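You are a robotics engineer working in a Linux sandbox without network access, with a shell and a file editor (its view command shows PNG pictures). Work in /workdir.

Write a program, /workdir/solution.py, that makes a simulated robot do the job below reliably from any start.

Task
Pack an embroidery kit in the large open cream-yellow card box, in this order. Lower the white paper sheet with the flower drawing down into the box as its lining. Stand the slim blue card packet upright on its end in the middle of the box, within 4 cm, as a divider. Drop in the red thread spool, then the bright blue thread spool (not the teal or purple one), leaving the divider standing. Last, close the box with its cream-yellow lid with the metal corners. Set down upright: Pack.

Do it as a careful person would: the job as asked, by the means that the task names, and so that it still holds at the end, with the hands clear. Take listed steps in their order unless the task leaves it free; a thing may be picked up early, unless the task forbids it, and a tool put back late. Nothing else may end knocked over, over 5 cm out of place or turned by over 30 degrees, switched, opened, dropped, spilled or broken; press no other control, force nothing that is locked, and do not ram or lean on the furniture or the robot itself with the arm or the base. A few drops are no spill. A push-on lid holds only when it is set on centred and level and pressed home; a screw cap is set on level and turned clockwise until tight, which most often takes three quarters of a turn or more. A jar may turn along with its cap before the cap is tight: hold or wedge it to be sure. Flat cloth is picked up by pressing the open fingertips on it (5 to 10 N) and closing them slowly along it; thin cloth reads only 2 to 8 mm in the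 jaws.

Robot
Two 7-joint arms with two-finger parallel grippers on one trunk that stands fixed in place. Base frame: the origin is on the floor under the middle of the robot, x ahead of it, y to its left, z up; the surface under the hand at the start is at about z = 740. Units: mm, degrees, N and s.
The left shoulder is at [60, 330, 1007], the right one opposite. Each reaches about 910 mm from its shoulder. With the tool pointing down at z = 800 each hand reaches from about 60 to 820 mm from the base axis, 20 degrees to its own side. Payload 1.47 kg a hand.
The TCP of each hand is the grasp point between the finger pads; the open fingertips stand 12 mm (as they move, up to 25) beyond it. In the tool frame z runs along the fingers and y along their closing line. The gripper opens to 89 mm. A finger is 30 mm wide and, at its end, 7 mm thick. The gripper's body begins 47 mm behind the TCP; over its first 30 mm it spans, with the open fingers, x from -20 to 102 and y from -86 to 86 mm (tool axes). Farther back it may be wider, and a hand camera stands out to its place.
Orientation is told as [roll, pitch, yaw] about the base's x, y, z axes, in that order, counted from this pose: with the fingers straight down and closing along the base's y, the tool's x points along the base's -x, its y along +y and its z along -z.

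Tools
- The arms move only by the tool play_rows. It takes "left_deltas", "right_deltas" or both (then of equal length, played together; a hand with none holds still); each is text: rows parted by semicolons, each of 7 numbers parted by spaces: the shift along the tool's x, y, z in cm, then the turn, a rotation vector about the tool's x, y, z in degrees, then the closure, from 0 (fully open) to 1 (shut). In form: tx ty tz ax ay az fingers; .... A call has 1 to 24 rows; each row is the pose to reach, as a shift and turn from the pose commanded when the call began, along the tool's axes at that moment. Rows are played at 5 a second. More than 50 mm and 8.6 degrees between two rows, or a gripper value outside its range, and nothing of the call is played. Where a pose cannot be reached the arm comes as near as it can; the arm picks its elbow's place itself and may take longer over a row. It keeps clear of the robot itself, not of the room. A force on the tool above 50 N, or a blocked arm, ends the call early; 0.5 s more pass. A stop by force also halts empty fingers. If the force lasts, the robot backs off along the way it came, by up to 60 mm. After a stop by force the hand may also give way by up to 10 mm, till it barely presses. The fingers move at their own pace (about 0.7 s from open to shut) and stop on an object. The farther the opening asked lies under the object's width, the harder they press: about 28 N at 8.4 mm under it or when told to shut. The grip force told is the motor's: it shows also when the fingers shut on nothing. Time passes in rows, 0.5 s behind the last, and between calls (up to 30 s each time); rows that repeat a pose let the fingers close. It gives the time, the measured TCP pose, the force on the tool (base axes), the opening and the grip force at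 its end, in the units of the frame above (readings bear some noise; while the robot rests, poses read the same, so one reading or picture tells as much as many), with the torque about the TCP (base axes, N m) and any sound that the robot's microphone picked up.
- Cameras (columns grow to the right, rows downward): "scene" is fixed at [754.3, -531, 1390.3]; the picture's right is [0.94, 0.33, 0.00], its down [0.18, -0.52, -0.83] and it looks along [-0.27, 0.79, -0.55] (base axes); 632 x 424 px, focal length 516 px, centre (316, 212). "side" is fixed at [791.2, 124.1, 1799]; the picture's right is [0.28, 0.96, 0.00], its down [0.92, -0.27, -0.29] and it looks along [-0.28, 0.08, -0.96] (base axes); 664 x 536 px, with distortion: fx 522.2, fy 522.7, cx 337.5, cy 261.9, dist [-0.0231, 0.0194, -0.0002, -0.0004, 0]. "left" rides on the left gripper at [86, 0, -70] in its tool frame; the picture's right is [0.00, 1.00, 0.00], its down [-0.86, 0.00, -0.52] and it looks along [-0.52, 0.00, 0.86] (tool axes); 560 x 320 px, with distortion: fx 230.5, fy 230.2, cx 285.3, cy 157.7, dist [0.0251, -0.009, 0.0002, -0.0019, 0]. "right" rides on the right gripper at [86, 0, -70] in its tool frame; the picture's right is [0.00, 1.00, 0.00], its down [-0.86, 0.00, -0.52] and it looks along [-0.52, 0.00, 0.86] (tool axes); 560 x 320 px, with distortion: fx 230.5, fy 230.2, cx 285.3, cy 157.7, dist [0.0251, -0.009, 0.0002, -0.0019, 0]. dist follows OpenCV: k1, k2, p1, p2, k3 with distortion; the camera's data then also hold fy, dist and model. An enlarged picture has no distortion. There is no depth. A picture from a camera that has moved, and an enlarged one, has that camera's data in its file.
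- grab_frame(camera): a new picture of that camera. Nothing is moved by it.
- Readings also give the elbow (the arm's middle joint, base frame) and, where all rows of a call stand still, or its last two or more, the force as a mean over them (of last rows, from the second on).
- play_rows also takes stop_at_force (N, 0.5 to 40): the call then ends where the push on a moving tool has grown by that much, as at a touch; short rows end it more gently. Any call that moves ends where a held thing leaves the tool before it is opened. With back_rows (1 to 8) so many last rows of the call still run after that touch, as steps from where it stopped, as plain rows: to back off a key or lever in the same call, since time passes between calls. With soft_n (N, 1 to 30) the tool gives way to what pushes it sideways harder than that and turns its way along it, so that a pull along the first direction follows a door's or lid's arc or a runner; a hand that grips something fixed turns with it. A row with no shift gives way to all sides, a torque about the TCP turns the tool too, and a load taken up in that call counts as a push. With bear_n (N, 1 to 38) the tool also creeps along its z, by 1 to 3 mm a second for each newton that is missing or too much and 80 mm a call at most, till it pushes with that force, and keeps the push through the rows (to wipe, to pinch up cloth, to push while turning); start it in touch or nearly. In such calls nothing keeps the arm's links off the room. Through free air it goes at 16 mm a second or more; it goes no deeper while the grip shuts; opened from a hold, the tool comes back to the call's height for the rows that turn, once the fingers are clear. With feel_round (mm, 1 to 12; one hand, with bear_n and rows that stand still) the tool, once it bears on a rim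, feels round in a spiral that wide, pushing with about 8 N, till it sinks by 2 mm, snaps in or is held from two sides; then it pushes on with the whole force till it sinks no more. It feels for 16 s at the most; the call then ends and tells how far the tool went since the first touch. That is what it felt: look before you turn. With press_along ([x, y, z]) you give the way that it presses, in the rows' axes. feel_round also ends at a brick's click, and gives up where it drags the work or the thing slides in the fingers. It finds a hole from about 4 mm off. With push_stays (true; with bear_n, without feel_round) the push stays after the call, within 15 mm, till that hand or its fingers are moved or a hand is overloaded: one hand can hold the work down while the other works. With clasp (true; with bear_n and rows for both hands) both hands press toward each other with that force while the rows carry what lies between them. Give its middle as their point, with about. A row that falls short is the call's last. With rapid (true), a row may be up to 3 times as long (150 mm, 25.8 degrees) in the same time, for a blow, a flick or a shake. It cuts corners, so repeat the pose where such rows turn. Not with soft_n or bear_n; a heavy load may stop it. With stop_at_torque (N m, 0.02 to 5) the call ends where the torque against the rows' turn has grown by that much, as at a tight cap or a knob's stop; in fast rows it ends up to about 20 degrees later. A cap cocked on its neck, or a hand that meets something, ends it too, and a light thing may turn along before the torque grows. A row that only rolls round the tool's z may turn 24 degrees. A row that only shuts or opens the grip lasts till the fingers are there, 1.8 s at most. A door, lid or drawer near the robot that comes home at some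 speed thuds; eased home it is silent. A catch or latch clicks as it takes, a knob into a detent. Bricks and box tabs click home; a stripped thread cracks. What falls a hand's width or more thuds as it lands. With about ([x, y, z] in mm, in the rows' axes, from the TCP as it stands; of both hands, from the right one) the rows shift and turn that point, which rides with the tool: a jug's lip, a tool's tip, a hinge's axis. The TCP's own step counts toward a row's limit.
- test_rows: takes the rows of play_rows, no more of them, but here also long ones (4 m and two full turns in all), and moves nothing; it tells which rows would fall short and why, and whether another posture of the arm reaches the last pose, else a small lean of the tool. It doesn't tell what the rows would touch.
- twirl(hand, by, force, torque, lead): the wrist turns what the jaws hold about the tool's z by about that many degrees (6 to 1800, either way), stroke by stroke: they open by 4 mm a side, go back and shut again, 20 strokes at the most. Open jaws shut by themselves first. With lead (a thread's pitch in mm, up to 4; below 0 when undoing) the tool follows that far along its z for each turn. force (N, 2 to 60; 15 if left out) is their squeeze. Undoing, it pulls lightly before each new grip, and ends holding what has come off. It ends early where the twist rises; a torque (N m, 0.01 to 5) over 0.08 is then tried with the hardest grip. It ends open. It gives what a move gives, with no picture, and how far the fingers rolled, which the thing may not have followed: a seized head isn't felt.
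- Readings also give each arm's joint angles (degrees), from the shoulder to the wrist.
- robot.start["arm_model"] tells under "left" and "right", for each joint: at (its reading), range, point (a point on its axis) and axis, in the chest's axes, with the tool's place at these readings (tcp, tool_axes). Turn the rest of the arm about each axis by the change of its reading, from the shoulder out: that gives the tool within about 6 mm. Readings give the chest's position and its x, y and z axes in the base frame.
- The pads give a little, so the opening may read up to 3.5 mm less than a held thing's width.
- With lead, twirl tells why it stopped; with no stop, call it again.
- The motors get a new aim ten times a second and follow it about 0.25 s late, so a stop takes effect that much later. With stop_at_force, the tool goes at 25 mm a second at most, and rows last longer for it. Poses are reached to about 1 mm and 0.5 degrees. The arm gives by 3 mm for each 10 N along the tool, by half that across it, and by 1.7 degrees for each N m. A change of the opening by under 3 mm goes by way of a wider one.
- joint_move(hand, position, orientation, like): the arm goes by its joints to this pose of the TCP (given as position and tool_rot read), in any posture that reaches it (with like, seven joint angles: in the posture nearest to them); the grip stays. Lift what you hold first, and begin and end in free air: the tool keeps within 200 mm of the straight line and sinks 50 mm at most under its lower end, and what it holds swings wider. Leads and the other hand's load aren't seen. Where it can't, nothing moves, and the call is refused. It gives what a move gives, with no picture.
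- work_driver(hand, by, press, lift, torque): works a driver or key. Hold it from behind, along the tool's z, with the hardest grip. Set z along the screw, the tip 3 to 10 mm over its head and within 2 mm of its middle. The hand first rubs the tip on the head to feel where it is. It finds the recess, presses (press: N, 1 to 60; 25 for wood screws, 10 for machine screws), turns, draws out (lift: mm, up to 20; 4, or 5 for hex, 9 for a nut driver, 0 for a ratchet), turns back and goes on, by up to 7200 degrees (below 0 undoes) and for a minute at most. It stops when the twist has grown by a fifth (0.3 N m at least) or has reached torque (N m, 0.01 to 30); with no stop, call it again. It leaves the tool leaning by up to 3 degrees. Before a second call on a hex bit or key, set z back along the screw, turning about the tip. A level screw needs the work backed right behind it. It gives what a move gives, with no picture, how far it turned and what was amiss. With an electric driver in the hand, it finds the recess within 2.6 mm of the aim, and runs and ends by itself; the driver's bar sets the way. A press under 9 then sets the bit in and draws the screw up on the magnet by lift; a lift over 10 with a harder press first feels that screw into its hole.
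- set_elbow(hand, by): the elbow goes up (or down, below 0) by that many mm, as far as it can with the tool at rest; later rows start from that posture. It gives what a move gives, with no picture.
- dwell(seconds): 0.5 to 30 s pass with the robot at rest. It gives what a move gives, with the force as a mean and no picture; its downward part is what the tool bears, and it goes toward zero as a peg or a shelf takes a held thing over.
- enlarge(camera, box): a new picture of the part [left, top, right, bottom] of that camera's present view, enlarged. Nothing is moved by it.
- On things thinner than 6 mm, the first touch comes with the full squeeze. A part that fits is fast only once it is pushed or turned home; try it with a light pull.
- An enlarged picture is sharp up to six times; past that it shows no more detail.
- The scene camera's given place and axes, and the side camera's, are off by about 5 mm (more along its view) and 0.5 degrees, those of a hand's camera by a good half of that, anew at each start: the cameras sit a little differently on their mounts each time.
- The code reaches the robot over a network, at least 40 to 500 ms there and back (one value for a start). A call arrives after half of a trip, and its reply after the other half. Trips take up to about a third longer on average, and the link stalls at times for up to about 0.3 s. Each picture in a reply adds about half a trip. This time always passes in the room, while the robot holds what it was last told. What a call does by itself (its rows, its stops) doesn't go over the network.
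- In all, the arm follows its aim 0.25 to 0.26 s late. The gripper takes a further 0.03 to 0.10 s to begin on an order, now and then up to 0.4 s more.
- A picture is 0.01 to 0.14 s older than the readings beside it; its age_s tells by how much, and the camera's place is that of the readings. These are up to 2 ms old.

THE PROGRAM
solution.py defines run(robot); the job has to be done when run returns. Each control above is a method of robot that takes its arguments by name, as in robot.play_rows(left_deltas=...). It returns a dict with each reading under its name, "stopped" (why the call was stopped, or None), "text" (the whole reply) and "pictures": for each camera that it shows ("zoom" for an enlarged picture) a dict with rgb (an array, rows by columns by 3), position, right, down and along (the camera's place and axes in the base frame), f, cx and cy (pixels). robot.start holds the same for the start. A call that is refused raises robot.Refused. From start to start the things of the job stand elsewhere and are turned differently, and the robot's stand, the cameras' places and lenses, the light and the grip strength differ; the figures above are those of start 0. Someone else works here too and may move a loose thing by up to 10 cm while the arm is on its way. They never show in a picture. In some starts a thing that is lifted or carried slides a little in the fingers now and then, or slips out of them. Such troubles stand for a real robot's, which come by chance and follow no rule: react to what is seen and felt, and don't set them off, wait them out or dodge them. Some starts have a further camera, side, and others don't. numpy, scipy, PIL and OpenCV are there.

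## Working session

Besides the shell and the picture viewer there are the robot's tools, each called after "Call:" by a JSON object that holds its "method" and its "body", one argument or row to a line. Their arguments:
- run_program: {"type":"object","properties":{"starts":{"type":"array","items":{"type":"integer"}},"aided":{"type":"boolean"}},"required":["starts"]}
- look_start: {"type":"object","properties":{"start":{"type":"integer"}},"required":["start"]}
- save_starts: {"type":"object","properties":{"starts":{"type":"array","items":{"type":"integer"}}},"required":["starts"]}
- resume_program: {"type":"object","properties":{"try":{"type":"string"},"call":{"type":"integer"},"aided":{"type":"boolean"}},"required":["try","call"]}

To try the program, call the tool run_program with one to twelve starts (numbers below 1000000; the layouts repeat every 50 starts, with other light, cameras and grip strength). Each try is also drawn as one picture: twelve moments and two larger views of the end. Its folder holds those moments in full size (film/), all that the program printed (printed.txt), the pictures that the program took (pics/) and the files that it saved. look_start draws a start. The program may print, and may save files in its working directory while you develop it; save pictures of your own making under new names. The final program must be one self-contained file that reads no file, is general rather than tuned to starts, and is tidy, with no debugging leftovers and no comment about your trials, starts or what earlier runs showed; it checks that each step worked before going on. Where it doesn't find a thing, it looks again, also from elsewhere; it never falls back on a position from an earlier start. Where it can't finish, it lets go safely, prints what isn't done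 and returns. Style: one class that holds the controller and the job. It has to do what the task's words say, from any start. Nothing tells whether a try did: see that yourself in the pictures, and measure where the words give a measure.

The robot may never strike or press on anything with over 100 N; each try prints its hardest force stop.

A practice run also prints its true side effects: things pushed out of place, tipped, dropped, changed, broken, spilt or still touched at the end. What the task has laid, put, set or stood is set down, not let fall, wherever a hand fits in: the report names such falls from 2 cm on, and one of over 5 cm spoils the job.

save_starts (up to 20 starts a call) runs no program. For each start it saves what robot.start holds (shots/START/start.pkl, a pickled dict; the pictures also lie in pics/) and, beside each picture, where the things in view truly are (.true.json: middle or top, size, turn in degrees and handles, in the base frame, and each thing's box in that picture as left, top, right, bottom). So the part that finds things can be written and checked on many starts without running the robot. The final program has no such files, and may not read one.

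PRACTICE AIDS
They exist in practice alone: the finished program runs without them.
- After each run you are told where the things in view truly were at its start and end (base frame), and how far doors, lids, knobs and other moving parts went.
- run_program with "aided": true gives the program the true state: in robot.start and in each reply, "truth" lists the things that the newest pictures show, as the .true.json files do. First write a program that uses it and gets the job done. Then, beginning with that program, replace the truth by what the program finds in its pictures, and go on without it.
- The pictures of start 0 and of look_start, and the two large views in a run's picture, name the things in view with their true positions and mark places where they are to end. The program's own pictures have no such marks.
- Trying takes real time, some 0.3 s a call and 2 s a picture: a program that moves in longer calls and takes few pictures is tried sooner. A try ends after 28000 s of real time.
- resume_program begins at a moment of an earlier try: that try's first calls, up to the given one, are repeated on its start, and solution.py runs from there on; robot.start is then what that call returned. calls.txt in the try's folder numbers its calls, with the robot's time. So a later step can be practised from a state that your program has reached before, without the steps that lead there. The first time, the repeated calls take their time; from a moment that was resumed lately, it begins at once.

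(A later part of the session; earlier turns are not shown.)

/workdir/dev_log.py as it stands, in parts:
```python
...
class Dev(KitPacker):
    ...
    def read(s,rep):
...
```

```bash
cd /workdir && cat src/20_eye.py
```

```text
    def rating(self, name, thing, views, shown):
        """How well a pose explains the views, less so if the thing would have tipped; 0 if it is not convincing."""
        if thing.shown < shown or thing.match < self.convincing[name]:
            return 0.0
        if name in self.LARGE and thing.shown > 0.4 and self.looks_even(name, thing, views) != (name == "lid"):
            return 0.0
        tipped = abs(thing.R[2] @ (self.things[name].R[2] if name in self.things else UP)) < 0.5
        return thing.match + 0.3 * thing.shown - 0.17 * tipped

    def follow(self, name, views):
        """The rating and the pose that come of fitting a thing from its last pose; a part of its outline will do."""
        thing = self.fit(name, self.things[name], views, (6, 3, 1.5))
        return self.rating(name, thing, views, 0.15 if name in self.LARGE else 0.55), thing

    def move_box(self, pose):
        """Notes a new pose of the box; what is packed goes with it."""
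        box = self.things["box"]
        turn = wrapped(pose.yaw - box.yaw, 180)
        for name in self.done | {"box"}:
            p = self.things[name].p
            shift = pose.p + yawed(turn) @ (p - box.p) - p
            self.things[name] = self.shifted(self.things[name], (*shift[:2], turn))

    def recognise(self, name, views):
        """Takes a thing's pose from some views; tells whether it was seen in them."""
        rated = [self.follow(name, views) if name in self.things and name != "sheet" else (0.0, None)]
        if name not in self.LARGE or not rated[0][0]:
            rated += [(self.rating(name, thing, views, 0.45 if name in self.LARGE else 0.8), thing)
                      for thing in self.candidates(name, views)]
        rating, thing = max(rated, key=lambda pair: pair[0])
        if rating and name == "box" and name in self.things:
            self.move_box(thing)
        elif rating:
            self.things[name] = thing
        return rating > 0

    # ------------------------------------------------------------------ looking

    def view_pose(self, hand, target, distance, slant=0.0, swivel=0.0):
        """A pose whose camera has the target a little above the middle of its picture."""
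        heading = azimuth(target - self.shoulder[hand]) + swivel
        for pitch in np.arange(21 + slant, 70, 3):
            R = self.tool(heading, pitch)
            p = target - R @ (self.CAMERA + distance * vec(-0.358, 0, 0.934))
            if self.posture(hand, p, R)[0] <= self.REACH:
                break
        return p, R

    def look(self, hand="left", enlarged=False):
        if enlarged:
            return self.view(hand, self.call("enlarge", camera=hand, box=[140, 30, 420, 190])["pictures"]["zoom"])
        return self.view(hand, self.call("grab_frame", camera=hand)["pictures"][hand])

    def look_from(self, p, R, hand="left"):
        """A view from a pose, or from as near to it as the arm gets."""
        with suppress(RuntimeError):
            self.travel(p, R, hand)
        return self.look(hand)

    def look_at(self, target, distance, hand="left", slant=0.0, swivel=0.0):
        return self.look_from(*self.view_pose(hand, target, distance, slant, swivel), hand)

    def find(self, name):
        """Looks for a thing from above its last place, from around it and then all over the table; returns the view.

        After a search in vain, a poorer match will do, as for a thing that leans or is partly hidden.
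        """
        sights = [(0, 0), *product((18, 30), (55, -55))] if name in self.things else []
        places = [(*self.things[name].p[:2], slant, swivel) for slant, swivel in sights]
        places += [(x, y, 0, 0) for x, ys in ((450, (300, 550)), (650, (550, 300, 50)), (450, (50, -200)),
                                              (330, (200, 500)), (760, (400, 150))) for y in ys]
        height, distance = (self.RIM, 350) if name in self.LARGE else (self.TABLE, 340)
        for x, y, slant, swivel in places:
            view = self.look_at(vec(x, y, height), distance, "left", slant, swivel)
            if self.recognise(name, [view, self.look(enlarged=True)] if name == "sheet" else [view]):
                return view
        self.convincing[name] *= 0.85
        raise RuntimeError("the %s is not to be seen" % name)

    def redness(self, view):
        """By how much the packet's printed face is redder above its middle than below, times how squarely it shows."""
        packet = self.things["packet"]
        facing = unit(view.origin - packet.p) @ packet.R[:, 1]
        points = np.array(list(product(range(-12, 13, 4), [10 * np.sign(facing)], range(-22, 23, 4))))
        pixels = self.project(view, packet.p + points @ packet.R.T)
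        redness = self.sample(view.rgb[..., 0] - view.rgb[..., 1], pixels) * np.sign(points[:, 2])
        return 2 * redness.mean() * abs(facing) * self.sample(view.free, pixels).min()

    def study_packet(self, first):
        """Looks at the packet from a second side, takes the pose that fits both views, and tells top from foot."""
        seen, points, options = self.things["packet"], self.hand_points(self.OPEN), []
        prisms = self.prisms(("packet",), self.over_box(seen.p))
        for slant, swivel in product((18, 27, 36), range(-120, 121, 20)):
            p, R = self.view_pose("left", seen.p, 340, slant, swivel)
            eye = p + R @ self.CAMERA
            facing, apart = abs(unit(eye - seen.p) @ seen.R[:, 1]), np.linalg.norm(eye - first.origin)
            hidden = self.clearance(np.linspace(seen.p, eye, 30), prisms) < 10
            cost = lack(facing, 0.55, 0.08) + lack(apart, 120, 30) + 60 * hidden + (slant / 30) ** 2
            options.append(Record(p=p, R=R, gap=None, points=points, cost=cost))
        sight = self.choose(options, prisms, "look at the packet")
        views = [first, self.look_from(sight.p, sight.R)]
        poses = [thing for thing in self.candidates("packet", views) + [seen] if np.linalg.norm(thing.p - seen.p) < 90]
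        packet = self.things["packet"] = max((self.fit("packet", thing, views, (4, 2, 1.2)) for thing in poses),
                                             key=lambda thing: thing.match)
        redness = sum(map(self.redness, views))
        self.packet_top = packet.R[:, 2] * np.sign(redness) * (abs(redness) > 6)

    def study_lid(self):
        """Looks at the lid from three sides where the hands have left it, and fits its pose with height and tilt."""
        last = self.things["lid"]
        views = [self.look_at(vec(*last.p[:2], self.RIM), 390, "left", slant, swivel)
                 for slant, swivel in ((12, 55), (0, 0), (12, -55))]
        guesses = [Record(p=vec(*last.p[:2], self.RIM - below), R=yawed(last.yaw), yaw=last.yaw)
                   for below in (-10, 13, 35, 60)] + self.candidates("lid", views)
        poses = [self.fit("lid", guess, views, (10, 6, 3, 1.5), freedoms=6) for guess in guesses]
        poses = [lid for lid in poses if lid.match > self.convincing["lid"] and self.looks_even("lid", lid, views)]
        if poses:
            self.things["lid"] = max(poses, key=lambda lid: lid.match * lid.shown)
        else:
            self.find("lid")

    def survey(self):
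        """Finds all the things, and calibrates the left camera on the box and the lid."""
        self.park("right")
        self.grip(0)
        self.sightings = []
        views = [self.look_at(target, distance) for target, distance in (
            (vec(470, 440, 760), 470), (vec(680, 150, 800), 470), (vec(380, -20, 835), 420))]
        for name in self.LARGE:
            seen = views if self.recognise(name, views) else [self.find(name)]
            if name == "box":
                sideways = self.look_at(self.box_point(0, 0, self.RIM), 330, swivel=-65)
                seen = seen + [sideways] if self.confirms(name, sideways) else seen
            self.sightings.append((name, self.things[name], seen))
        self.things["box"], self.things["lid"] = self.calibrate(self.sightings)
        for name in self.CONTENTS:
            if not self.recognise(name, views) or name == "packet":
                self.find(name)
        self.spare_place = self.things["sheet"].p

    def displacement(self, name, pose):
        """How far a thing's ends are from where they would be in another pose."""
        thing = self.things[name]
        turn = np.radians(abs(wrapped(thing.yaw - pose.yaw, 180)))
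        return np.linalg.norm(thing.p - pose.p) + turn * np.max(self.SIZE[name][:2]) / 2

    def confirms(self, name, view):
        """Whether a view shows a thing where it is thought to be."""
        rating, pose = self.follow(name, [view])
        return rating > 0 and self.displacement(name, pose) < 20
```

```bash
cd /workdir && cat src/30_job.py
```

```text
    # ------------------------------------------------------------------ taking and placing

    def box_point(self, x, y, height):
        box = self.things["box"]
        return vec(box.p[0], box.p[1], height) + box.R @ vec(x, y, 0)

    def over_box(self, p):
        box = self.things["box"]
        return bool(np.all(np.abs((p - box.p) @ box.R)[:2] < self.SIZE["box"][:2] / 2))

    def in_range(self, p):
        return self.over_box(p) or 150 < p[0] < 810 and abs(p[1]) < 780

    def support(self, p):
        return self.FLOOR if self.over_box(p) else self.TABLE

    def drag(self, name):
        """Draws a thing that the fingers cannot get round into the open, with the shut fingertips on top of it."""
        thing, hand = self.things[name], self.hand_points(0)
        prisms, corners = self.prisms((name,), self.over_box(thing.p)), self.corners(name, thing)
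        ways = [yawed(angle)[:, 0] * length for angle, length in product(range(0, 360, 20), (30, 55, 80))]
        way = max(ways, key=lambda way: (self.clearance(corners + way, prisms)
                                         - np.linalg.norm(thing.p + way - self.spare_place) / 10))
        spot = thing.p + UP * self.extent(name, UP) / 2 + unit(way) * self.extent(name, unit(way)) / 8
        options = []
        for heading, pitch in product(range(0, 360, 15), range(-30, 41, 10)):
            R = self.tool(heading, pitch)
            lowest_edge = R @ vec(-15 * np.sign(pitch), 0, self.fingertip(0))
            swept = np.vstack([hand, hand + way @ R])
            options.append(Record(p=spot - lowest_edge, R=R, gap=0, points=swept, cost=abs(pitch)))
        push = self.choose(options, prisms, "get at the " + name)
        self.travel(vec(*push.p[:2], self.TRAVEL), push.R, gap=0)
        touched = not self.descend(push.p + UP * 8, push.R, margin=4)
        if touched or self.go(push.p - UP * 8, push.R, step=2, stop_at_force=2):
            p, R = self.pose("left")
            self.play({"left": [(p + way * k, R, 0) for k in np.linspace(-0.15, 1, 22).clip(0)]},
                      bear_n=4, press_along=[float(value) for value in -UP @ R])
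        self.rise(step=20)
        self.find("box")
        self.find(name)

    def hover(self, name, plan):
        """Brings the hand over a planned pose and looks again, till the thing in question has stayed put."""
        for leeway in range(9, 25, 2):
            try:
                chosen, before = plan(), self.things[name]
            except RuntimeError:
                if self.carrying:
                    raise
                self.drag(name)
                continue
            above = vec(*chosen.p[:2], self.headroom() if self.carrying else max(chosen.p[2] + 100, 882))
            if self.travel(above, chosen.R, gap=chosen.gap, step=25 if self.carrying else 40):
                return None
            if not self.recognise(name, [self.look()]):
                self.find(name)
                if self.displacement(name, before) < leeway:
                    self.travel(above, chosen.R, step=25)
            if self.displacement(name, before) < leeway:
                turn = yawed(wrapped(self.things[name].yaw - before.yaw, 180))
                chosen.p, chosen.R = self.things[name].p + turn @ (chosen.p - before.p), turn @ chosen.R
                return chosen
        raise RuntimeError("the %s does not stay in one place" % name)

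    def descend(self, p, R, margin=6.0, lead=0.0):
        """Goes down to a pose from above it, shifted by lead, or to a touch; tells whether it came near enough."""
        above = vec(*p[:2], min(self.pose("left")[0][2], self.RIM + 90)) + lead
        if not self.go(above, self.within_reach("left", above, R), step=20):
            self.go(p, R, step=5, stop_at_force=6)
        arrived = np.linalg.norm(self.pose("left")[0] - p) < margin
        if not arrived:
            self.shunned.append((p, R))
        return arrived

    def grasps(self, name, pitches):
        """The ways to take a thing by two of its sides, the narrow way round being the cheaper."""
        thing, options = self.things[name], []
        lowest = self.FLOOR + 6 if self.over_box(thing.p) else self.TABLE + 2.5
        for turn, pitch, play in product((0, 90, 180, 270), pitches, (36, 26, 16)):
            R = self.tool(thing.yaw + turn, pitch)
            width = self.extent(name, R[:, 1])
            height = max(lowest + self.depth(R, width - 4), thing.p[2] + self.extent(name, UP) / 2 - 17)
            if width < 60:
                gap = min(width + play, self.OPEN)
                options.append(Record(p=vec(*(thing.p - 10 * R[:, 2])[:2], height), R=R, pitch=pitch, width=width,
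                                      gap=gap, points=self.hand_points(gap), cost=(36 - play) / 5 + 12 * (width > 40)))
        return options

    def holds(self, grasp):
        return abs(self.state["left_opening"] - grasp.width) < 6 and self.state["left_gripper_force"] > 8

    def pick(self, name, plan):
        """Grasps and lifts a thing; returns the grasp if it is in the hand."""
        grasp = self.hover(name, plan)
        if grasp and self.descend(grasp.p, grasp.R):
            self.grip(grasp.width - 7, rows=6)
            self.grip(0)
            self.carrying = name
            if self.holds(grasp) and not self.rise(step=20) and self.holds(grasp):
                return grasp
        return None

    def lower_into_box(self, plan, margin, held):
        """Takes what the hand holds down to a planned pose in the box; returns the pose if it got there."""
        for _ in range(4):
            place = self.hover("box", plan)
            if not held():
                return None
            if place and self.descend(place.p, place.R, margin, getattr(place, "lead", 0.0)):
                return place
            self.rise(step=20)
        raise RuntimeError("something is in the way of the %s" % self.carrying)

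    def expect_below(self, name):
        """Notes that a thing leaves the hand here, so that the search for it begins below."""
        self.things[name] = self.shifted(self.things[name], (self.pose("left")[0] - self.things[name].p)[:2])

    def let_go(self, play):
        """Eases the fingers off what they hold, opens them a little and lifts the hand clear."""
        width = self.state["left_opening"]
        if self.carrying and width > 6:
            self.grip(width - 5)
            self.grip(min(width + 8, self.OPEN), rows=5)
            self.grip(min(width + play, self.OPEN))
        elif self.carrying:
            self.expect_below(self.carrying)
            self.grip(play)
        self.carrying = None
        self.rise(step=20)

    # ------------------------------------------------------------------ the sheet

    def plan_pinch(self):
        """A pose with one fingertip on the sheet's margin and the other on the table beyond a short edge.

        Later attempts take a wider margin.
        """
        sheet, margin, options = self.things["sheet"], min(43 + 4 * self.attempts["sheet"], 63), []
        gap = margin + 19
        points = self.hand_points(gap)
        for end, side, skew, shift in product((90, 270), (1, -1), (-8, 0, 8), range(-24, 25, 8)):
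            outward = sheet.yaw + end
            offset = vec(self.SIZE["sheet"][1] / 2 - margin + gap / 2, shift, self.fingertip(gap) + 1)
            options.append(Record(p=sheet.p + yawed(outward) @ offset, R=self.tool(outward + skew - 90 * side),
                                  gap=gap, side=side, points=points, cost=(shift / 5) ** 2 + (skew / 3) ** 2))
        return self.choose(options, self.prisms(), "pinch the sheet")

    def pinch(self, grasp):
        """Presses the fingertips down and gathers the sheet's margin between them; tells whether they hold it."""
        if not (self.descend(grasp.p + UP * 7, grasp.R)
                and self.go(grasp.p - UP * 13, grasp.R, step=3, stop_at_force=3)):
            return False
        p, R = self.pose("left")
        self.play({"left": [(p, R, grasp.gap)] * 2}, bear_n=8)
        p, R = self.pose("left")
        self.play({"left": [(p + UP * (self.fingertip(gap) - self.fingertip(grasp.gap)), R, gap)
                            for gap in [*np.linspace(grasp.gap, 0, int(grasp.gap / 3.5))[1:], 0]]}, bear_n=8)
        self.slipped = False
        self.go(self.pose("left")[0] + UP * 20, step=4)
        return self.state["left_opening"] > 0.5 and not self.slipped

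    def plan_lining(self, grasp):
        """The pose in which the held sheet lies in the middle of the box's floor.

        The hand comes down to it at a slant, so that the sheet trails and spreads out.
        """
        box, sheet, points, options = self.things["box"], self.things["sheet"], self.hand_points(self.LINING_GAP), []
        heading = azimuth(grasp.R[:, 0])
        hold = (sheet.p - grasp.p) @ yawed(heading) * vec(1, 1, 0)
        for turn, pitch in product(range(0, 360, 15), (0, 7, 14, 21)):
            R = self.tool(box.yaw + turn, pitch)
            cost = (wrapped(turn + sheet.yaw - heading, 180) / 10) ** 2 + (pitch / 7) ** 2
            for x, y in product(range(-30, 31, 15), range(-30, 31, 10)):
                p = self.box_point(x, y, self.FLOOR + 12 + self.depth(R, 0)) - yawed(box.yaw + turn) @ hold
                options.append(Record(p=p, R=R, gap=None, points=points, lead=65 * grasp.side * R[:, 1],
                                      cost=cost + (x / 14) ** 2 + (y / 24) ** 2))
        return self.choose(options, self.prisms(hollow=True), "lower the sheet into the box")

    def lay_sheet(self):
        self.slipped = False
        grasp = self.hover("sheet", self.plan_pinch)
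        if grasp and self.pinch(grasp):
            self.carrying, self.overhang = "sheet", grasp.side
            self.rise(step=20)
            place = not self.slipped and self.lower_into_box(
                lambda: self.plan_lining(grasp), 15, lambda: not self.slipped)
            if place:
                box, across = self.things["box"], place.R[:, 1]
                self.fold = ((place.p - box.p) @ across * across @ box.R)[:2]
            self.carrying = None
        if self.slipped:
            self.expect_below("sheet")
        self.grip(self.LINING_GAP, rows=10)
        self.rise(self.RIM - 55, step=5)
        self.rise(step=20)

    def lined(self, view):
        """Whether a good part of the sheet shows on the floor of the box."""
        floor = np.array([self.box_point(x, y, self.FLOOR) for x in range(-100, 101, 5) for y in range(-135, 136, 5)])
        pixels = self.project(view, floor)
        bright = self.sample(view.rgb.min(axis=2) * view.free, pixels) > 100
        paper = bright & (self.sample(self.layer(view, "box"), pixels) < 0.1)
        return 25 * paper.sum() > 0.35 * np.prod(self.SIZE["sheet"][:2])

    # ------------------------------------------------------------------ the packet

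    def upright(self):
        return abs(self.things["packet"].R[2, 2]) > 0.9

    def plan_standing(self, grasp, in_box):
        """A pose 12 mm above the one in which the held packet rests in the box's middle, or on a spare place.

        A packet that stays lying is turned so that its top is easy to get at.
        """
        box, options = self.things["box"], []
        points = np.vstack([self.hand_points(grasp.width + 30), grasp.corners])
        off_fold = -unit(self.fold) * np.clip(68 - np.linalg.norm(self.fold), 0, 14)
        feet = [self.box_point(*off_fold, self.FLOOR)] if in_box else [
            self.spare_place + vec(x, y, 0) for x, y in product((0, -50, 50), repeat=2)]
        handy = yawed(azimuth(self.spare_place - self.shoulder["left"]) + 150)[:, 0]
        for foot, turn in product(feet, range(0, 360, 10)):
            R = self.tool(box.yaw + turn, grasp.final)
            cost = ((wrapped(turn, 90 if grasp.width > 40 else 180) / 30) ** 2 if in_box
                    else np.linalg.norm(foot - feet[0]) / 50 - 12 * (R @ grasp.top) @ handy)
            p = foot - yawed(box.yaw + turn) @ grasp.hold + UP * 12
            options.append(Record(p=p, R=R, gap=0, points=points, cost=cost))
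        return self.choose(options, self.prisms(("packet",), in_box), "set the packet down")

    def packet_grasp(self, grasp, shift, top):
        """A grasp moved along the packet, with the pitch and the hold that bring the given side to the top."""
        packet, p = self.things["packet"], grasp.p + shift
        final = grasp.pitch if top[2] > 0.5 else grasp.pitch - 90 * np.sign(grasp.pitch)
        foot = packet.p - top * self.extent("packet", top) / 2
        return Record(**{**vars(grasp), "p": p}, final=final, hold=self.tool(0, final) @ ((foot - p) @ grasp.R),
                      corners=(self.corners("packet", packet) - p) @ grasp.R, top=self.packet_top @ grasp.R)

    def plan_packet(self):
        """A grasp at the packet's top; if it lies, a slanted one, from which a quarter turn stands it up.

        Where there is no room for that, any grasp will do that gets it into the open.
        """
        packet, upright, options, costs = self.things["packet"], self.upright(), [], {}
        for grasp in self.grasps("packet", (0, 5, 10, 15, 20, -10) if upright else (-35, -25, -15, 50, 60, 70)):
            top = UP if upright else -np.sign(grasp.pitch) * unit(grasp.R[:, 0] * vec(1, 1, 0))
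            if not upright and top @ self.packet_top < 0.5:
                continue
            grasp = self.packet_grasp(grasp, top * 35 * (not upright), top)
            if grasp.pitch not in costs:
                try:
                    costs[grasp.pitch] = self.plan_standing(grasp, upright).cost
                except RuntimeError:
                    costs[grasp.pitch] = np.inf
            grasp.cost += costs[grasp.pitch] + ((abs(grasp.final) - 45 * (not upright)) / 12) ** 2
            options.append(grasp)
        for grasp, shift in product([] if upright else self.grasps("packet", range(-20, 31, 10)), range(-36, 37, 18)):
            options.append(self.packet_grasp(grasp, packet.R[:, 2] * shift, UP))
            options[-1].cost += 70 + (grasp.pitch / 15) ** 2 + (shift / 20) ** 2
        return self.choose(options, self.prisms(("packet",), self.over_box(packet.p)), "grasp the packet")

    def stand_packet(self):
        grasp, place = self.pick("packet", self.plan_packet), None
        if grasp and self.upright():
            place = self.lower_into_box(lambda: self.plan_standing(grasp, True), 15, lambda: self.holds(grasp))
        elif grasp:
            place = self.plan_standing(grasp, False)
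            self.travel(vec(*place.p[:2], self.TRAVEL), place.R, step=25)
            self.descend(place.p, place.R)
        if place and self.holds(grasp):
            self.go(place.p - UP * 30, place.R, step=1.5, stop_at_force=3)
            packet = self.things["packet"]
            self.things["packet"] = Record(
                p=place.p + place.R @ grasp.corners.mean(axis=0) - UP * 12, R=place.R @ grasp.R.T @ packet.R,
                yaw=packet.yaw + azimuth(place.R[:, 1]) - azimuth(grasp.R[:, 1]))
        self.let_go(30)

    # ------------------------------------------------------------------ the spools

    def plan_spool(self, name):
        options = self.grasps(name, (0, 10, 20, -10, 30))
        for grasp in options:
            grasp.cost += ((grasp.pitch - 8) / 10) ** 2
        return self.choose(options, self.prisms((name,), self.over_box(self.things[name].p)), "grasp the " + name)

    def plan_drop(self, name, grasp):
        """A pose just over the box's floor, well away from the divider and from the sheet's fold."""
        box, options = self.things["box"], []
        points = np.vstack([self.hand_points(grasp.width + 12), list(product((-30, 0, 30), (-15, 15), (0, 28)))])
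        places = []
        for x, y in product((-60, -30, 0, 30, 60), (-95, -80, -65, 65, 80, 95)):
            on_fold = abs((vec(x, y) - self.fold) @ unit(self.fold)) < 55
            places.append((self.box_point(x, y, self.FLOOR + grasp.p[2] - self.TABLE + 3 + 22 * on_fold),
                           (x / 60) ** 2 + ((abs(y) - 85) / 20) ** 2 + 10 * on_fold))
        for turn, pitch in product(range(0, 360, 15), (0, 15, 30)):
            R = self.tool(box.yaw + turn, pitch)
            options += [Record(p=p + UP * (0.3 * pitch + fall), R=R, gap=0, points=points,
                               cost=cost + (pitch / 15) ** 2 + (fall / 10) ** 2)
                        for (p, cost), fall in product(places, (0, 15, 30))]
        return self.choose(options, self.prisms((name,), hollow=True), "put the %s into the box" % name)

    def drop_spool(self, name):
        grasp = self.pick(name, lambda: self.plan_spool(name))
        place = grasp and self.lower_into_box(lambda: self.plan_drop(name, grasp), 20, lambda: self.holds(grasp))
        if place and self.holds(grasp):
            self.expect_below(name)
            self.done.add(name)
        self.let_go(12)
```

```bash
cd /workdir && cat src/40_lid.py src/50_run.py; cat dev_log.py
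```

```text
    # ------------------------------------------------------------------ the lid
    # The pose of the clasped lid is the middle of its skirt's lower edge, and its rotation.

    def clasp_poses(self, plan, gap):
        """Both hands' poses in the lid's frame, the left one on the side with the plan's azimuth."""
        poses = {}
        for hand, outward in zip(self.HANDS, (plan.side, plan.side + 180)):
            R = turned(yawed(plan.side) @ vec(-plan.lean, 0, 0)) @ self.tool(outward + 180, plan.pitch)
            touch = (yawed(outward) @ vec(self.SIZE["lid"][plan.side // 90 % 2] / 2 + gap, 0, 16)
                     + yawed(plan.side) @ vec(0, plan.offset, 0))
            poses[hand] = (touch - R @ vec(15, 0, self.fingertip(self.CLASP_GAP)), R)
        return poses

    @staticmethod
    def riding(poses, p, R):
        return {hand: (p + R @ q, R @ Q) for hand, (q, Q) in poses.items()}

    def lid_base(self):
        lid = self.things["lid"]
        return lid.p - lid.R[:, 2] * self.SIZE["lid"][2] / 2, lid.R

    def plan_clasp(self, goal):
        """The places of the hands on the lid, and its turn, that strain the arms least on the way to a goal."""
        lid = self.things["lid"]
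        start, end = self.lid_base()[0], vec(*goal.p[:2], self.RIM + 30)
        points, prisms = self.hand_points(self.CLASP_GAP), self.prisms(("lid",))
        nearest = wrapped(goal.yaw - lid.yaw, 180)
        options = []
        turns = [turn for turn in (nearest - 180, nearest, nearest + 180) if abs(turn) < 125]
        for side, (offset, lean), pitch, turn in product(
                (0, 90, 180, 270), ((-25, 0), (0, 0), (25, 0), (30, 5), (40, 9), (55, 10)), (15, 22, 30), turns):
            plan = Record(side=side, offset=offset, lean=lean, pitch=pitch, turn=turn)
            poses = self.clasp_poses(plan, 0)
            way = [(start, lid.R)] + [(vec(*(start + (end - start) * k)[:2], end[2]), yawed(lid.yaw + turn * k))
                                      for k in np.linspace(0, 1, 4)]
            stations = [self.riding(poses, *pose) for pose in way]
            strain = sum(max(self.strain(hand, *station[hand]) for station in stations) for hand in self.HANDS)
            room = min(self.clearance(p + points @ R.T, prisms)
                       for p, R in self.riding(self.clasp_poses(plan, 8), start, lid.R).values())
            plan.cost = strain + (offset / 35) ** 2 + (lean / 10) ** 2 + ((pitch - 22) / 8) ** 2 + lack(room, 8, 2)
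            options.append(plan)
        return min(options, key=lambda option: option.cost)

    def hands_beside_lid(self, plan, gap, height, **options):
        p, R = self.lid_base()
        goals = self.riding(self.clasp_poses(plan, gap), p + R[:, 2] * height, R)
        return self.move({hand: (q, self.within_reach(hand, q, Q)) for hand, (q, Q) in goals.items()},
                         gap=self.CLASP_GAP, **options)

    def across(self):
        return unit(self.pose("left")[0] - self.pose("right")[0])

    def squeeze(self):
        return (self.force("left") - self.force("right")) @ self.across() / 2

    def hand_marks(self):
        return np.vstack([p + 60 * np.vstack([R.T, -R.T]) for p, R in map(self.pose, self.HANDS)])

    def clasped_lid(self):
        """The lid's pose, from where the hands that clasp it are now."""
        marks = self.hand_marks()
        middle, held = marks.mean(axis=0), self.clasp.marks.mean(axis=0)
        R = Rotation.align_vectors(marks - middle, self.clasp.marks - held)[0].as_matrix()
        return middle - R @ held, R

    def measure_for_closing(self, wary):
        """Measures the lid and the box with both cameras; returns a plan for the clasp, with the hands above the lid.

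        When wary, it does so only if a second look shows both where they were.
        """
        views = {name: [self.find(name)] for name in ("lid", "box")}
        self.park("left")
        self.tolerance = 4.0
        later = {"box": [self.look_at(self.box_point(0, 0, self.RIM), 330, "right")]}
        self.park("right")
        plan = self.plan_clasp(self.things["box"])
        self.hands_beside_lid(plan, 25, 150)
        later["lid"] = [self.look(hand) for hand in self.HANDS]
        for name in self.LARGE:
            views[name] += [view for view in later[name] if self.confirms(name, view)]
        if wary and min(map(len, views.values())) == 1:
            return None
        self.things["box"], self.things["lid"] = self.calibrate(
            self.sightings + [(name, self.things[name], views[name]) for name in self.LARGE])[-2:]
        self.lid_home = self.things["lid"]
        return plan

    def take_lid(self, plan, home_yaw):
        """Feels for the lid's skirt from both sides and clasps it; tells whether that worked.

        The given yaw is the one at which these hands can lay the lid back.
        """
        if self.hands_beside_lid(plan, 14, 45) or self.hands_beside_lid(plan, 9, 0, step=5, stop_at_force=8):
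            return False
        if not self.hands_beside_lid(plan, -9, 0, step=2.5, stop_at_force=5):
            self.hands_beside_lid(plan, 14, 0, step=5)
            return False
        self.play({hand: [(*self.pose(hand), self.CLASP_GAP)] * 8 for hand in self.HANDS},
                  bear_n=self.SQUEEZE, clasp=True)
        p, R = self.lid_base()
        p += self.across() * ((self.pose("left")[0] + self.pose("right")[0]) / 2 - p).dot(self.across())
        self.clasp = Record(marks=(self.hand_marks() - p) @ R, home_yaw=home_yaw)
        return self.squeeze() > self.SQUEEZE / 2

    def clasp_rows(self, hand, pivot, shift, swing, parts):
        """A hand's rows for carrying the lid, giving way to the twist on its wrist so that both fingertips bear."""
        p, R = self.pose(hand)
        relief = yawed(1.3 * self.state[hand + "_moment"][2])
        return [(p + relief @ (pivot - p) + shift * k, turned(swing * k) @ relief @ R, self.CLASP_GAP) for k in parts]

    def carry(self, p, R, step=10.0, rows=6, turn=1.5, **options):
        """Takes the clasped lid straight to a pose, so many rows at a time; tells whether it got there freely."""
        for _ in range(40):
            p0, R0 = self.clasped_lid()
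            swing = Rotation.from_matrix(R @ R0.T).as_rotvec(degrees=True)
            count = int(np.ceil(max(np.linalg.norm(p - p0) / step, np.linalg.norm(swing) / turn, 1)))
            parts = np.linspace(0, 1, count + 1)[1:rows + 1]
            stopped = self.play({hand: self.clasp_rows(hand, p0, p - p0, swing, parts) for hand in self.HANDS},
                                p0, bear_n=self.SQUEEZE, clasp=True, **options)
            if stopped or self.squeeze() < self.SQUEEZE / 3 or (self.force("left") + self.force("right"))[2] > 5:
                return False
            if count <= rows:
                return np.linalg.norm(self.clasped_lid()[0] - p) < 8
        return False

    def nest(self, yaw, side, play):
        """Hooks a corner of the lid over the box, draws the box into it and lowers it; tells whether it is home."""
        level = yawed(yaw + wrapped(self.things["box"].yaw - yaw, 180))
        rim, half = self.box_point(0, 0, self.RIM), self.SIZE["lid"] / 2
        x, y = (level[:, axis] * np.sign(level[:, axis] @ vec(-1, side, 0)) for axis in (0, 1))
        tilted = turned(np.degrees(np.cross(UP, 9 * (x / half[0] + y / half[1])))) @ level
        hooked, drawn = rim + (x + y) * play, rim - (x + y) * (play - 2)
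        if (self.carry(hooked + UP * 24, tilted, step=5, turn=1)
                and self.carry(hooked + UP * 4, tilted, step=2.5, rows=2)
                and self.carry(drawn + UP * 4, tilted, step=2.5)
                and self.carry(drawn - UP * 13, level, step=2, rows=2, turn=0.6)
                and self.carry(drawn - UP * 23, level, step=2.5, rows=2)):
            self.carry(drawn - UP * 36, level, step=1.5, rows=10, stop_at_force=8)
        p, box = self.clasped_lid()[0], self.things["box"]
        home = p[2] < self.RIM - 25
        if home:
            self.move_box(self.shifted(box, (p - box.p)[:2]))
        return home

    def release_lid(self):
        """Parts the hands, noting where they leave the lid, and takes them up and away."""
        if self.clasp:
            p, R = self.clasped_lid()
            self.things["lid"] = Record(p=p + R[:, 2] * self.SIZE["lid"][2] / 2, R=R, yaw=azimuth(R[:, 0]))
            goals = {hand: (self.pose(hand)[0] + self.across() * side * 14, self.pose(hand)[1])
                     for hand, side in zip(self.HANDS, (1, -1))}
            for _ in range(3):
                if not self.move(goals, step=4):
                    break
        self.clasp = None
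        for hand in self.HANDS:
            self.rise(hand=hand, step=25)
        self.park("right")

    def lift_lid(self):
        """Raises the clasped lid till its lowest corner clears the rim; tells whether that worked."""
        p, R = self.clasped_lid()
        sag = np.abs(R[2, :2]) @ self.SIZE["lid"][:2] / 2
        return self.carry(vec(*p[:2], max(p[2], self.RIM + 30, self.RIM + 12 + sag)), R, step=6)

    def return_lid(self):
        """Lays the clasped lid back where it was taken from."""
        p, R = self.lid_home.p - UP * self.SIZE["lid"][2] / 2, yawed(self.clasp.home_yaw)
        if (self.lift_lid() and self.carry(vec(*p[:2], self.RIM + 30), R)
                and self.carry(p + UP * 12, R, step=3, rows=3)):
            self.carry(p - UP * 6, R, step=1.5, rows=12, stop_at_force=6)

    def close_box(self):
        """Tries to seat the lid; if it will not go on, lays it back."""
        plan = self.measure_for_closing(wary=self.attempts["lid"] == 1)
        if plan and self.take_lid(plan, self.lid_home.yaw):
            yaw = self.lid_home.yaw + plan.turn
            for side, play in ((-1, 9), (1, 15)):
                seated = (self.lift_lid() and self.carry(self.box_point(0, 0, self.RIM + 30), yawed(yaw))
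                          and self.nest(yaw, side, play))
                if seated or self.squeeze() < self.SQUEEZE / 3:
                    break
            else:
                self.return_lid()
        self.release_lid()

    def check_lid(self):
        """Tells whether the lid is seen to sit on the box. One that lies askew is fetched back to where it was."""
        for _ in range(4):
            self.study_lid()
            lid = self.things["lid"]
            if lid.R[2, 2] > np.cos(np.radians(3.5)) and lid.p[2] < self.RIM - 6:
                self.things["lid"], self.lid_home = Record(p=lid.p, R=yawed(lid.yaw), yaw=lid.yaw), None
                return self.over_box(lid.p)
            self.park("left")
            plan = self.plan_clasp(self.lid_home)
            self.hands_beside_lid(plan, 25, 120)
            if self.take_lid(plan, lid.yaw + plan.turn):
                self.return_lid()
            self.release_lid()
        raise RuntimeError("the lid lies askew")

    # ------------------------------------------------------------------ the job

    def in_place(self, name):
        thing = self.things[name]
        if name == "packet":
            return self.upright() and np.linalg.norm((thing.p - self.things["box"].p)[:2]) < 30
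        return self.over_box(thing.p)

    def inspect(self):
        """Looks at the box and notes which of the things handled so far are packed as they should be.

        A spool that was seen or let go down in the box may be hidden there; it counts unless it shows elsewhere.
        """
        if self.lid_home and self.check_lid():
            self.done.add("lid")
            return
        inside = self.find("box")
        for name in filter(self.attempts.get, self.CONTENTS):
            if name == "sheet" and ("packet" in self.done or self.lined(inside)):
                self.done.add(name)
                continue
            expected = self.things[name].p
            seen = self.recognise(name, [inside])
            if not seen and name in self.SPOOLS and name in self.done:
                continue
            self.done.discard(name)
            view = inside if seen else self.find(name)
            if name == "packet" and not (self.in_place(name) and np.linalg.norm(self.things[name].p - expected) < 20):
                self.study_packet(view)
            if self.in_place(name):
                self.done.add(name)

    def pending(self):
        return [name for name in self.CONTENTS + ("lid",) if name not in self.done]

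    def pack(self):
        """Does the steps that are still to do, in their order, and looks at the outcome of each."""
        if self.spare_place is None:
            self.survey()
        else:
            self.inspect()
        while self.pending():
            name = self.pending()[0]
            self.attempts[name] = self.attempts.get(name, 0) + 1
            if self.attempts[name] > (6 if name == "lid" else 14):
                raise RuntimeError("the %s does not get to its place" % name)
            if name == "sheet":
                self.lay_sheet()
            elif name == "packet":
                self.stand_packet()
            elif name == "lid":
                self.close_box()
            else:
                self.drop_spool(name)
            self.inspect()

    def clear_hands(self):
        """Sets down whatever is held, and takes the hands up."""
        if self.clasp and self.squeeze() > self.SQUEEZE / 3:
            self.return_lid()
        elif self.carrying:
            self.travel(vec(*self.spare_place[:2], self.headroom()), self.tool(0), step=25)
            self.descend(self.spare_place + UP * 20, self.tool(0))
            self.let_go(50)
        self.release_lid()

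    def work(self):
        """Packs the box; after a setback, clears the hands and takes the job up again in another way."""
        troubles = (RuntimeError, ValueError, self.robot.Refused)
        for _ in range(4):
            try:
                self.pack()
                break
            except troubles as trouble:
                print("Setback: %s." % trouble)
                self.shunned += [self.chosen] if self.chosen else []
                with suppress(*troubles):
                    self.clear_hands()
        with suppress(*troubles):
            self.park("left")
        if self.pending():
            print("Not done: %s." % ", ".join(self.pending()))
        else:
            print("The kit is packed and the box is closed.")


def run(robot):
    KitPacker(robot).work()

import sys, pickle, time, traceback
NAMES={'cream storage box':'box','cream storage box lid':'lid','pattern sheet':'sheet','bead pack':'packet'}
class Dev(KitPacker):
    def __init__(s,robot):
        super().__init__(robot); s.log=open('log.txt','w'); s.n=0; s.truth={}; s.raw={}; s.calls=0; s.cur=None; s.tag=''
        s.read(robot.start)
    def note(s,*a):
        with np.printoptions(precision=1,suppress=True,linewidth=200):
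            print('%6.1f #%d'%(s.state['t'],s.calls),*[round(float(v),2) if isinstance(v,(float,np.floating)) else v for v in a],file=s.log,flush=True)
    def read(s,rep):
        tr=rep.get('truth')
        if not tr: return
        sp=[]
        for t in (tr['things'] if isinstance(tr,dict) else tr):
            if 'top' in t: continue
            if t['name']=='thread spool':
                if t['centre'][0]<860 and abs(t['size'][2]-56)<1.5 and abs(t['size'][0]-30)<1.5: sp.append(t)
            elif t['name'] in NAMES: s.put(NAMES[t['name']],t)
        if len(sp)==2:
            for n,t in zip(s.SPOOLS,sp): s.put(n,t)
        elif len(sp)==1 and 'red spool' in s.truth:
            n=min(s.SPOOLS,key=lambda n:np.linalg.norm(s.truth[n].p-sp[0]['centre']))
            if s.cur in s.SPOOLS and np.linalg.norm(s.truth[n].p-sp[0]['centre'])>8: n=s.cur
            s.put(n,sp[0])
    def put(s,n,t):
        p=np.array(t['centre'],float)
        if n=='sheet':
            c=np.array(t['corners']); e=c[0]-c[3]+c[1]-c[2]; yaw=azimuth(e); p=np.r_[c.mean(0)[:2],c[:,2].min()]; tilt=t['top_z']-p[2]
        elif n in s.SPOOLS: yaw=24; tilt=t['tilt']
        else: yaw=t['yaw']; tilt=t['tilt']
        old=s.truth.get(n)
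        if old is None or np.linalg.norm(old.p-p)>2.5 or abs(wrapped(old.yaw-yaw))>2.5 or abs(old.tilt-tilt)>(2.5 if n!='lid' else 0.5): s.note('   TRUE',n,p,yaw,'tilt',tilt)
        s.truth[n]=Record(p=p,yaw=yaw,R=yawed(yaw),tilt=tilt); s.raw[n]=t
    def call(s,control,**a):
        rep=super().call(control,**a); s.calls+=1; s.read(rep)
        if control=='set_elbow': s.note('ELBOW',np.round(rep['left_joint angles']).astype(int),rep['left_elbow'])
        if rep.get('stopped'): s.note('  stop',rep['stopped'][:70],s.pose('left')[0],s.force('left'),'open',s.state['left_opening'])
        for line in rep.get('text','').split('\n'):
            if any(w in line.lower() for w in ('sound','heard','short','thud')): s.note('  text',line[:160])
        return rep
    def choose(s,o,pr,what):
        t=time.process_time(); b=super().choose(o,pr,what)
        if what!='set the packet down' or s.carrying:
            l,h=s.lean_and_heading(b.R); s.note(' plan',what,b.p,'head',round(h),'lean',round(np.linalg.norm(l)),'gap',b.gap,'cost',b.cost,'room',b.room,'cpu',time.process_time()-t)
        return b
    def view(s,cam,pic):
        s.n+=1; v=super().view(cam,pic); v.n=s.n
        pickle.dump(dict(pic=pic,cam=cam,truth={k:vars(x) for k,x in s.truth.items()},things={k:vars(x) for k,x in s.things.items()},mount=s.mount,white=s.white,carrying=s.carrying,state={k:x for k,x in s.state.items() if k not in('pictures','arm_model','truth','text')}),open('v%02d_x_%s.pkl'%(s.n,cam),'wb'))
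        return v
    def err(s,n,t):
        T=s.truth.get(n); return np.r_[t.p-T.p,wrapped(t.yaw-T.yaw,90 if n=='sheet' else 180)] if T else ''
    def recognise(s,n,views):
        t0=time.process_time(); ok=super().recognise(n,views); t=s.things.get(n)
        if ok: s.note('see',n,[v.n for v in views],t.p,round(t.yaw),'m',getattr(t,'match',0),'s',getattr(t,'shown',0),'err',s.err(n,t),'cpu',time.process_time()-t0)
        else: s.note('MISS',n,[v.n for v in views])
        return ok
    def calibrate(s,S):
        r=super().calibrate(S); s.note('calib',*[s.err(x[0],t) for x,t in zip(S,r)][-2:],*s.mount.values()); return r
    def study_packet(s,v):
        super().study_packet(v); n='packet'; t=s.things[n]; s.note('see',n,'[cross]',t.p,round(t.yaw),'m',t.match,'s',t.shown,'err',s.err(n,t),'top',s.packet_top)
    def redness(s,v):
        r=super().redness(v); s.note('  redness',v.n,r); return r
    def drag(s,n):
        s.note('drag',n); super().drag(n)
    def lined(s,v):
        r=super().lined(v); s.note('lined',r); return r
    def pinch(s,g):
        r=super().pinch(g); s.note('pinch',g.gap,r,s.state['left_opening']); return r
    def plan_clasp(s,g):
        r=super().plan_clasp(g); s.note(r); return r
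    def study_lid(s):
        t0=time.process_time(); super().study_lid(); t=s.things['lid']; T=s.truth.get('lid')
        s.note('STUDY lid',s.n,t.p,round(t.yaw),'tilt',np.degrees(np.arccos(t.R[2,2])),'true',T and T.tilt,'m',t.match,'s',t.shown,'err',s.err('lid',t),'cpu',time.process_time()-t0)
    def play(s,rows,pivot=None,**o):
        r=super().play(rows,pivot,**o)
        if pivot is not None: s.note('carry',s.clasped_lid()[0],'sq',s.squeeze(),s.force('left')+s.force('right'),'d',np.linalg.norm(s.pose('left')[0]-s.pose('right')[0]),*[np.round(100*np.array(s.state[h+'_moment'])).astype(int) for h in s.HANDS],s.state['left_opening'],s.state['right_opening'])
        return r
    def nest(s,*a):
        r=super().nest(*a); s.note('nest',a,r); return r
    def drop_spool(s,n):
        s.cur=n; super().drop_spool(n)
    def inspect(s):
        super().inspect(); s.note('DONE',sorted(s.done),np.round(s.state['left_joint angles']).astype(int))
    def clear_hands(s):
        s.note('SETBACK',' < '.join(f.name for f in traceback.extract_tb(sys.exc_info()[2])[::-1]),sys.exc_info()[1]); super().clear_hands()
def run(robot):
    d=Dev(robot)
    try: d.work()
    except Exception as e:
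        d.note(traceback.format_exc()); print('CRASH',repr(e))
    print('end t',d.state['t'],'calls',d.calls)
```

```bash
cd /workdir && cp -r src src_v7 && cat src/*.py dev_log.py > solution.py && python -c "import ast;ast.parse(open('solution.py').read())" && awk 'length>120' src/*.py | wc -l; df -h /workdir | tail -1; cat sm.py
```

```text
0
/dev/vda        252G  6.1G   76G   8% /
"""summary of logs: only the notable lines"""
import sys,glob,re,numpy as np
for r in sorted(glob.glob('runs/%s_*'%sys.argv[1]),key=lambda s:int(s.split('start')[-1])):
    L=open(r+'/log.txt').read().split('\n'); out=[]
    for l in L:
        m=re.search(r'see (\w+ ?\w*) \[.*err \[([^\]]*)\]',l)
        if m:
            e=np.array(m.group(2).split(),float)
            if np.abs(e[:3]).max()>5.5 or (abs(e[3])>9 and 'spool' not in l): out.append(re.sub(r' cpu.*','',l))
        elif any(w in l for w in ('MISS','Error','False','thud','short')) or ('stop' in l and 'changed by as muc' not in l): out.append(l[:170])
    done=[l for l in L if 'DONE' in l]
    print('==',r[5:],'inspects',len(done),'last',L[-2][:14])
    for l in out[:int(sys.argv[2]) if len(sys.argv)>2 else 14]: print('   ',re.sub(r' +',' ',l))
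```

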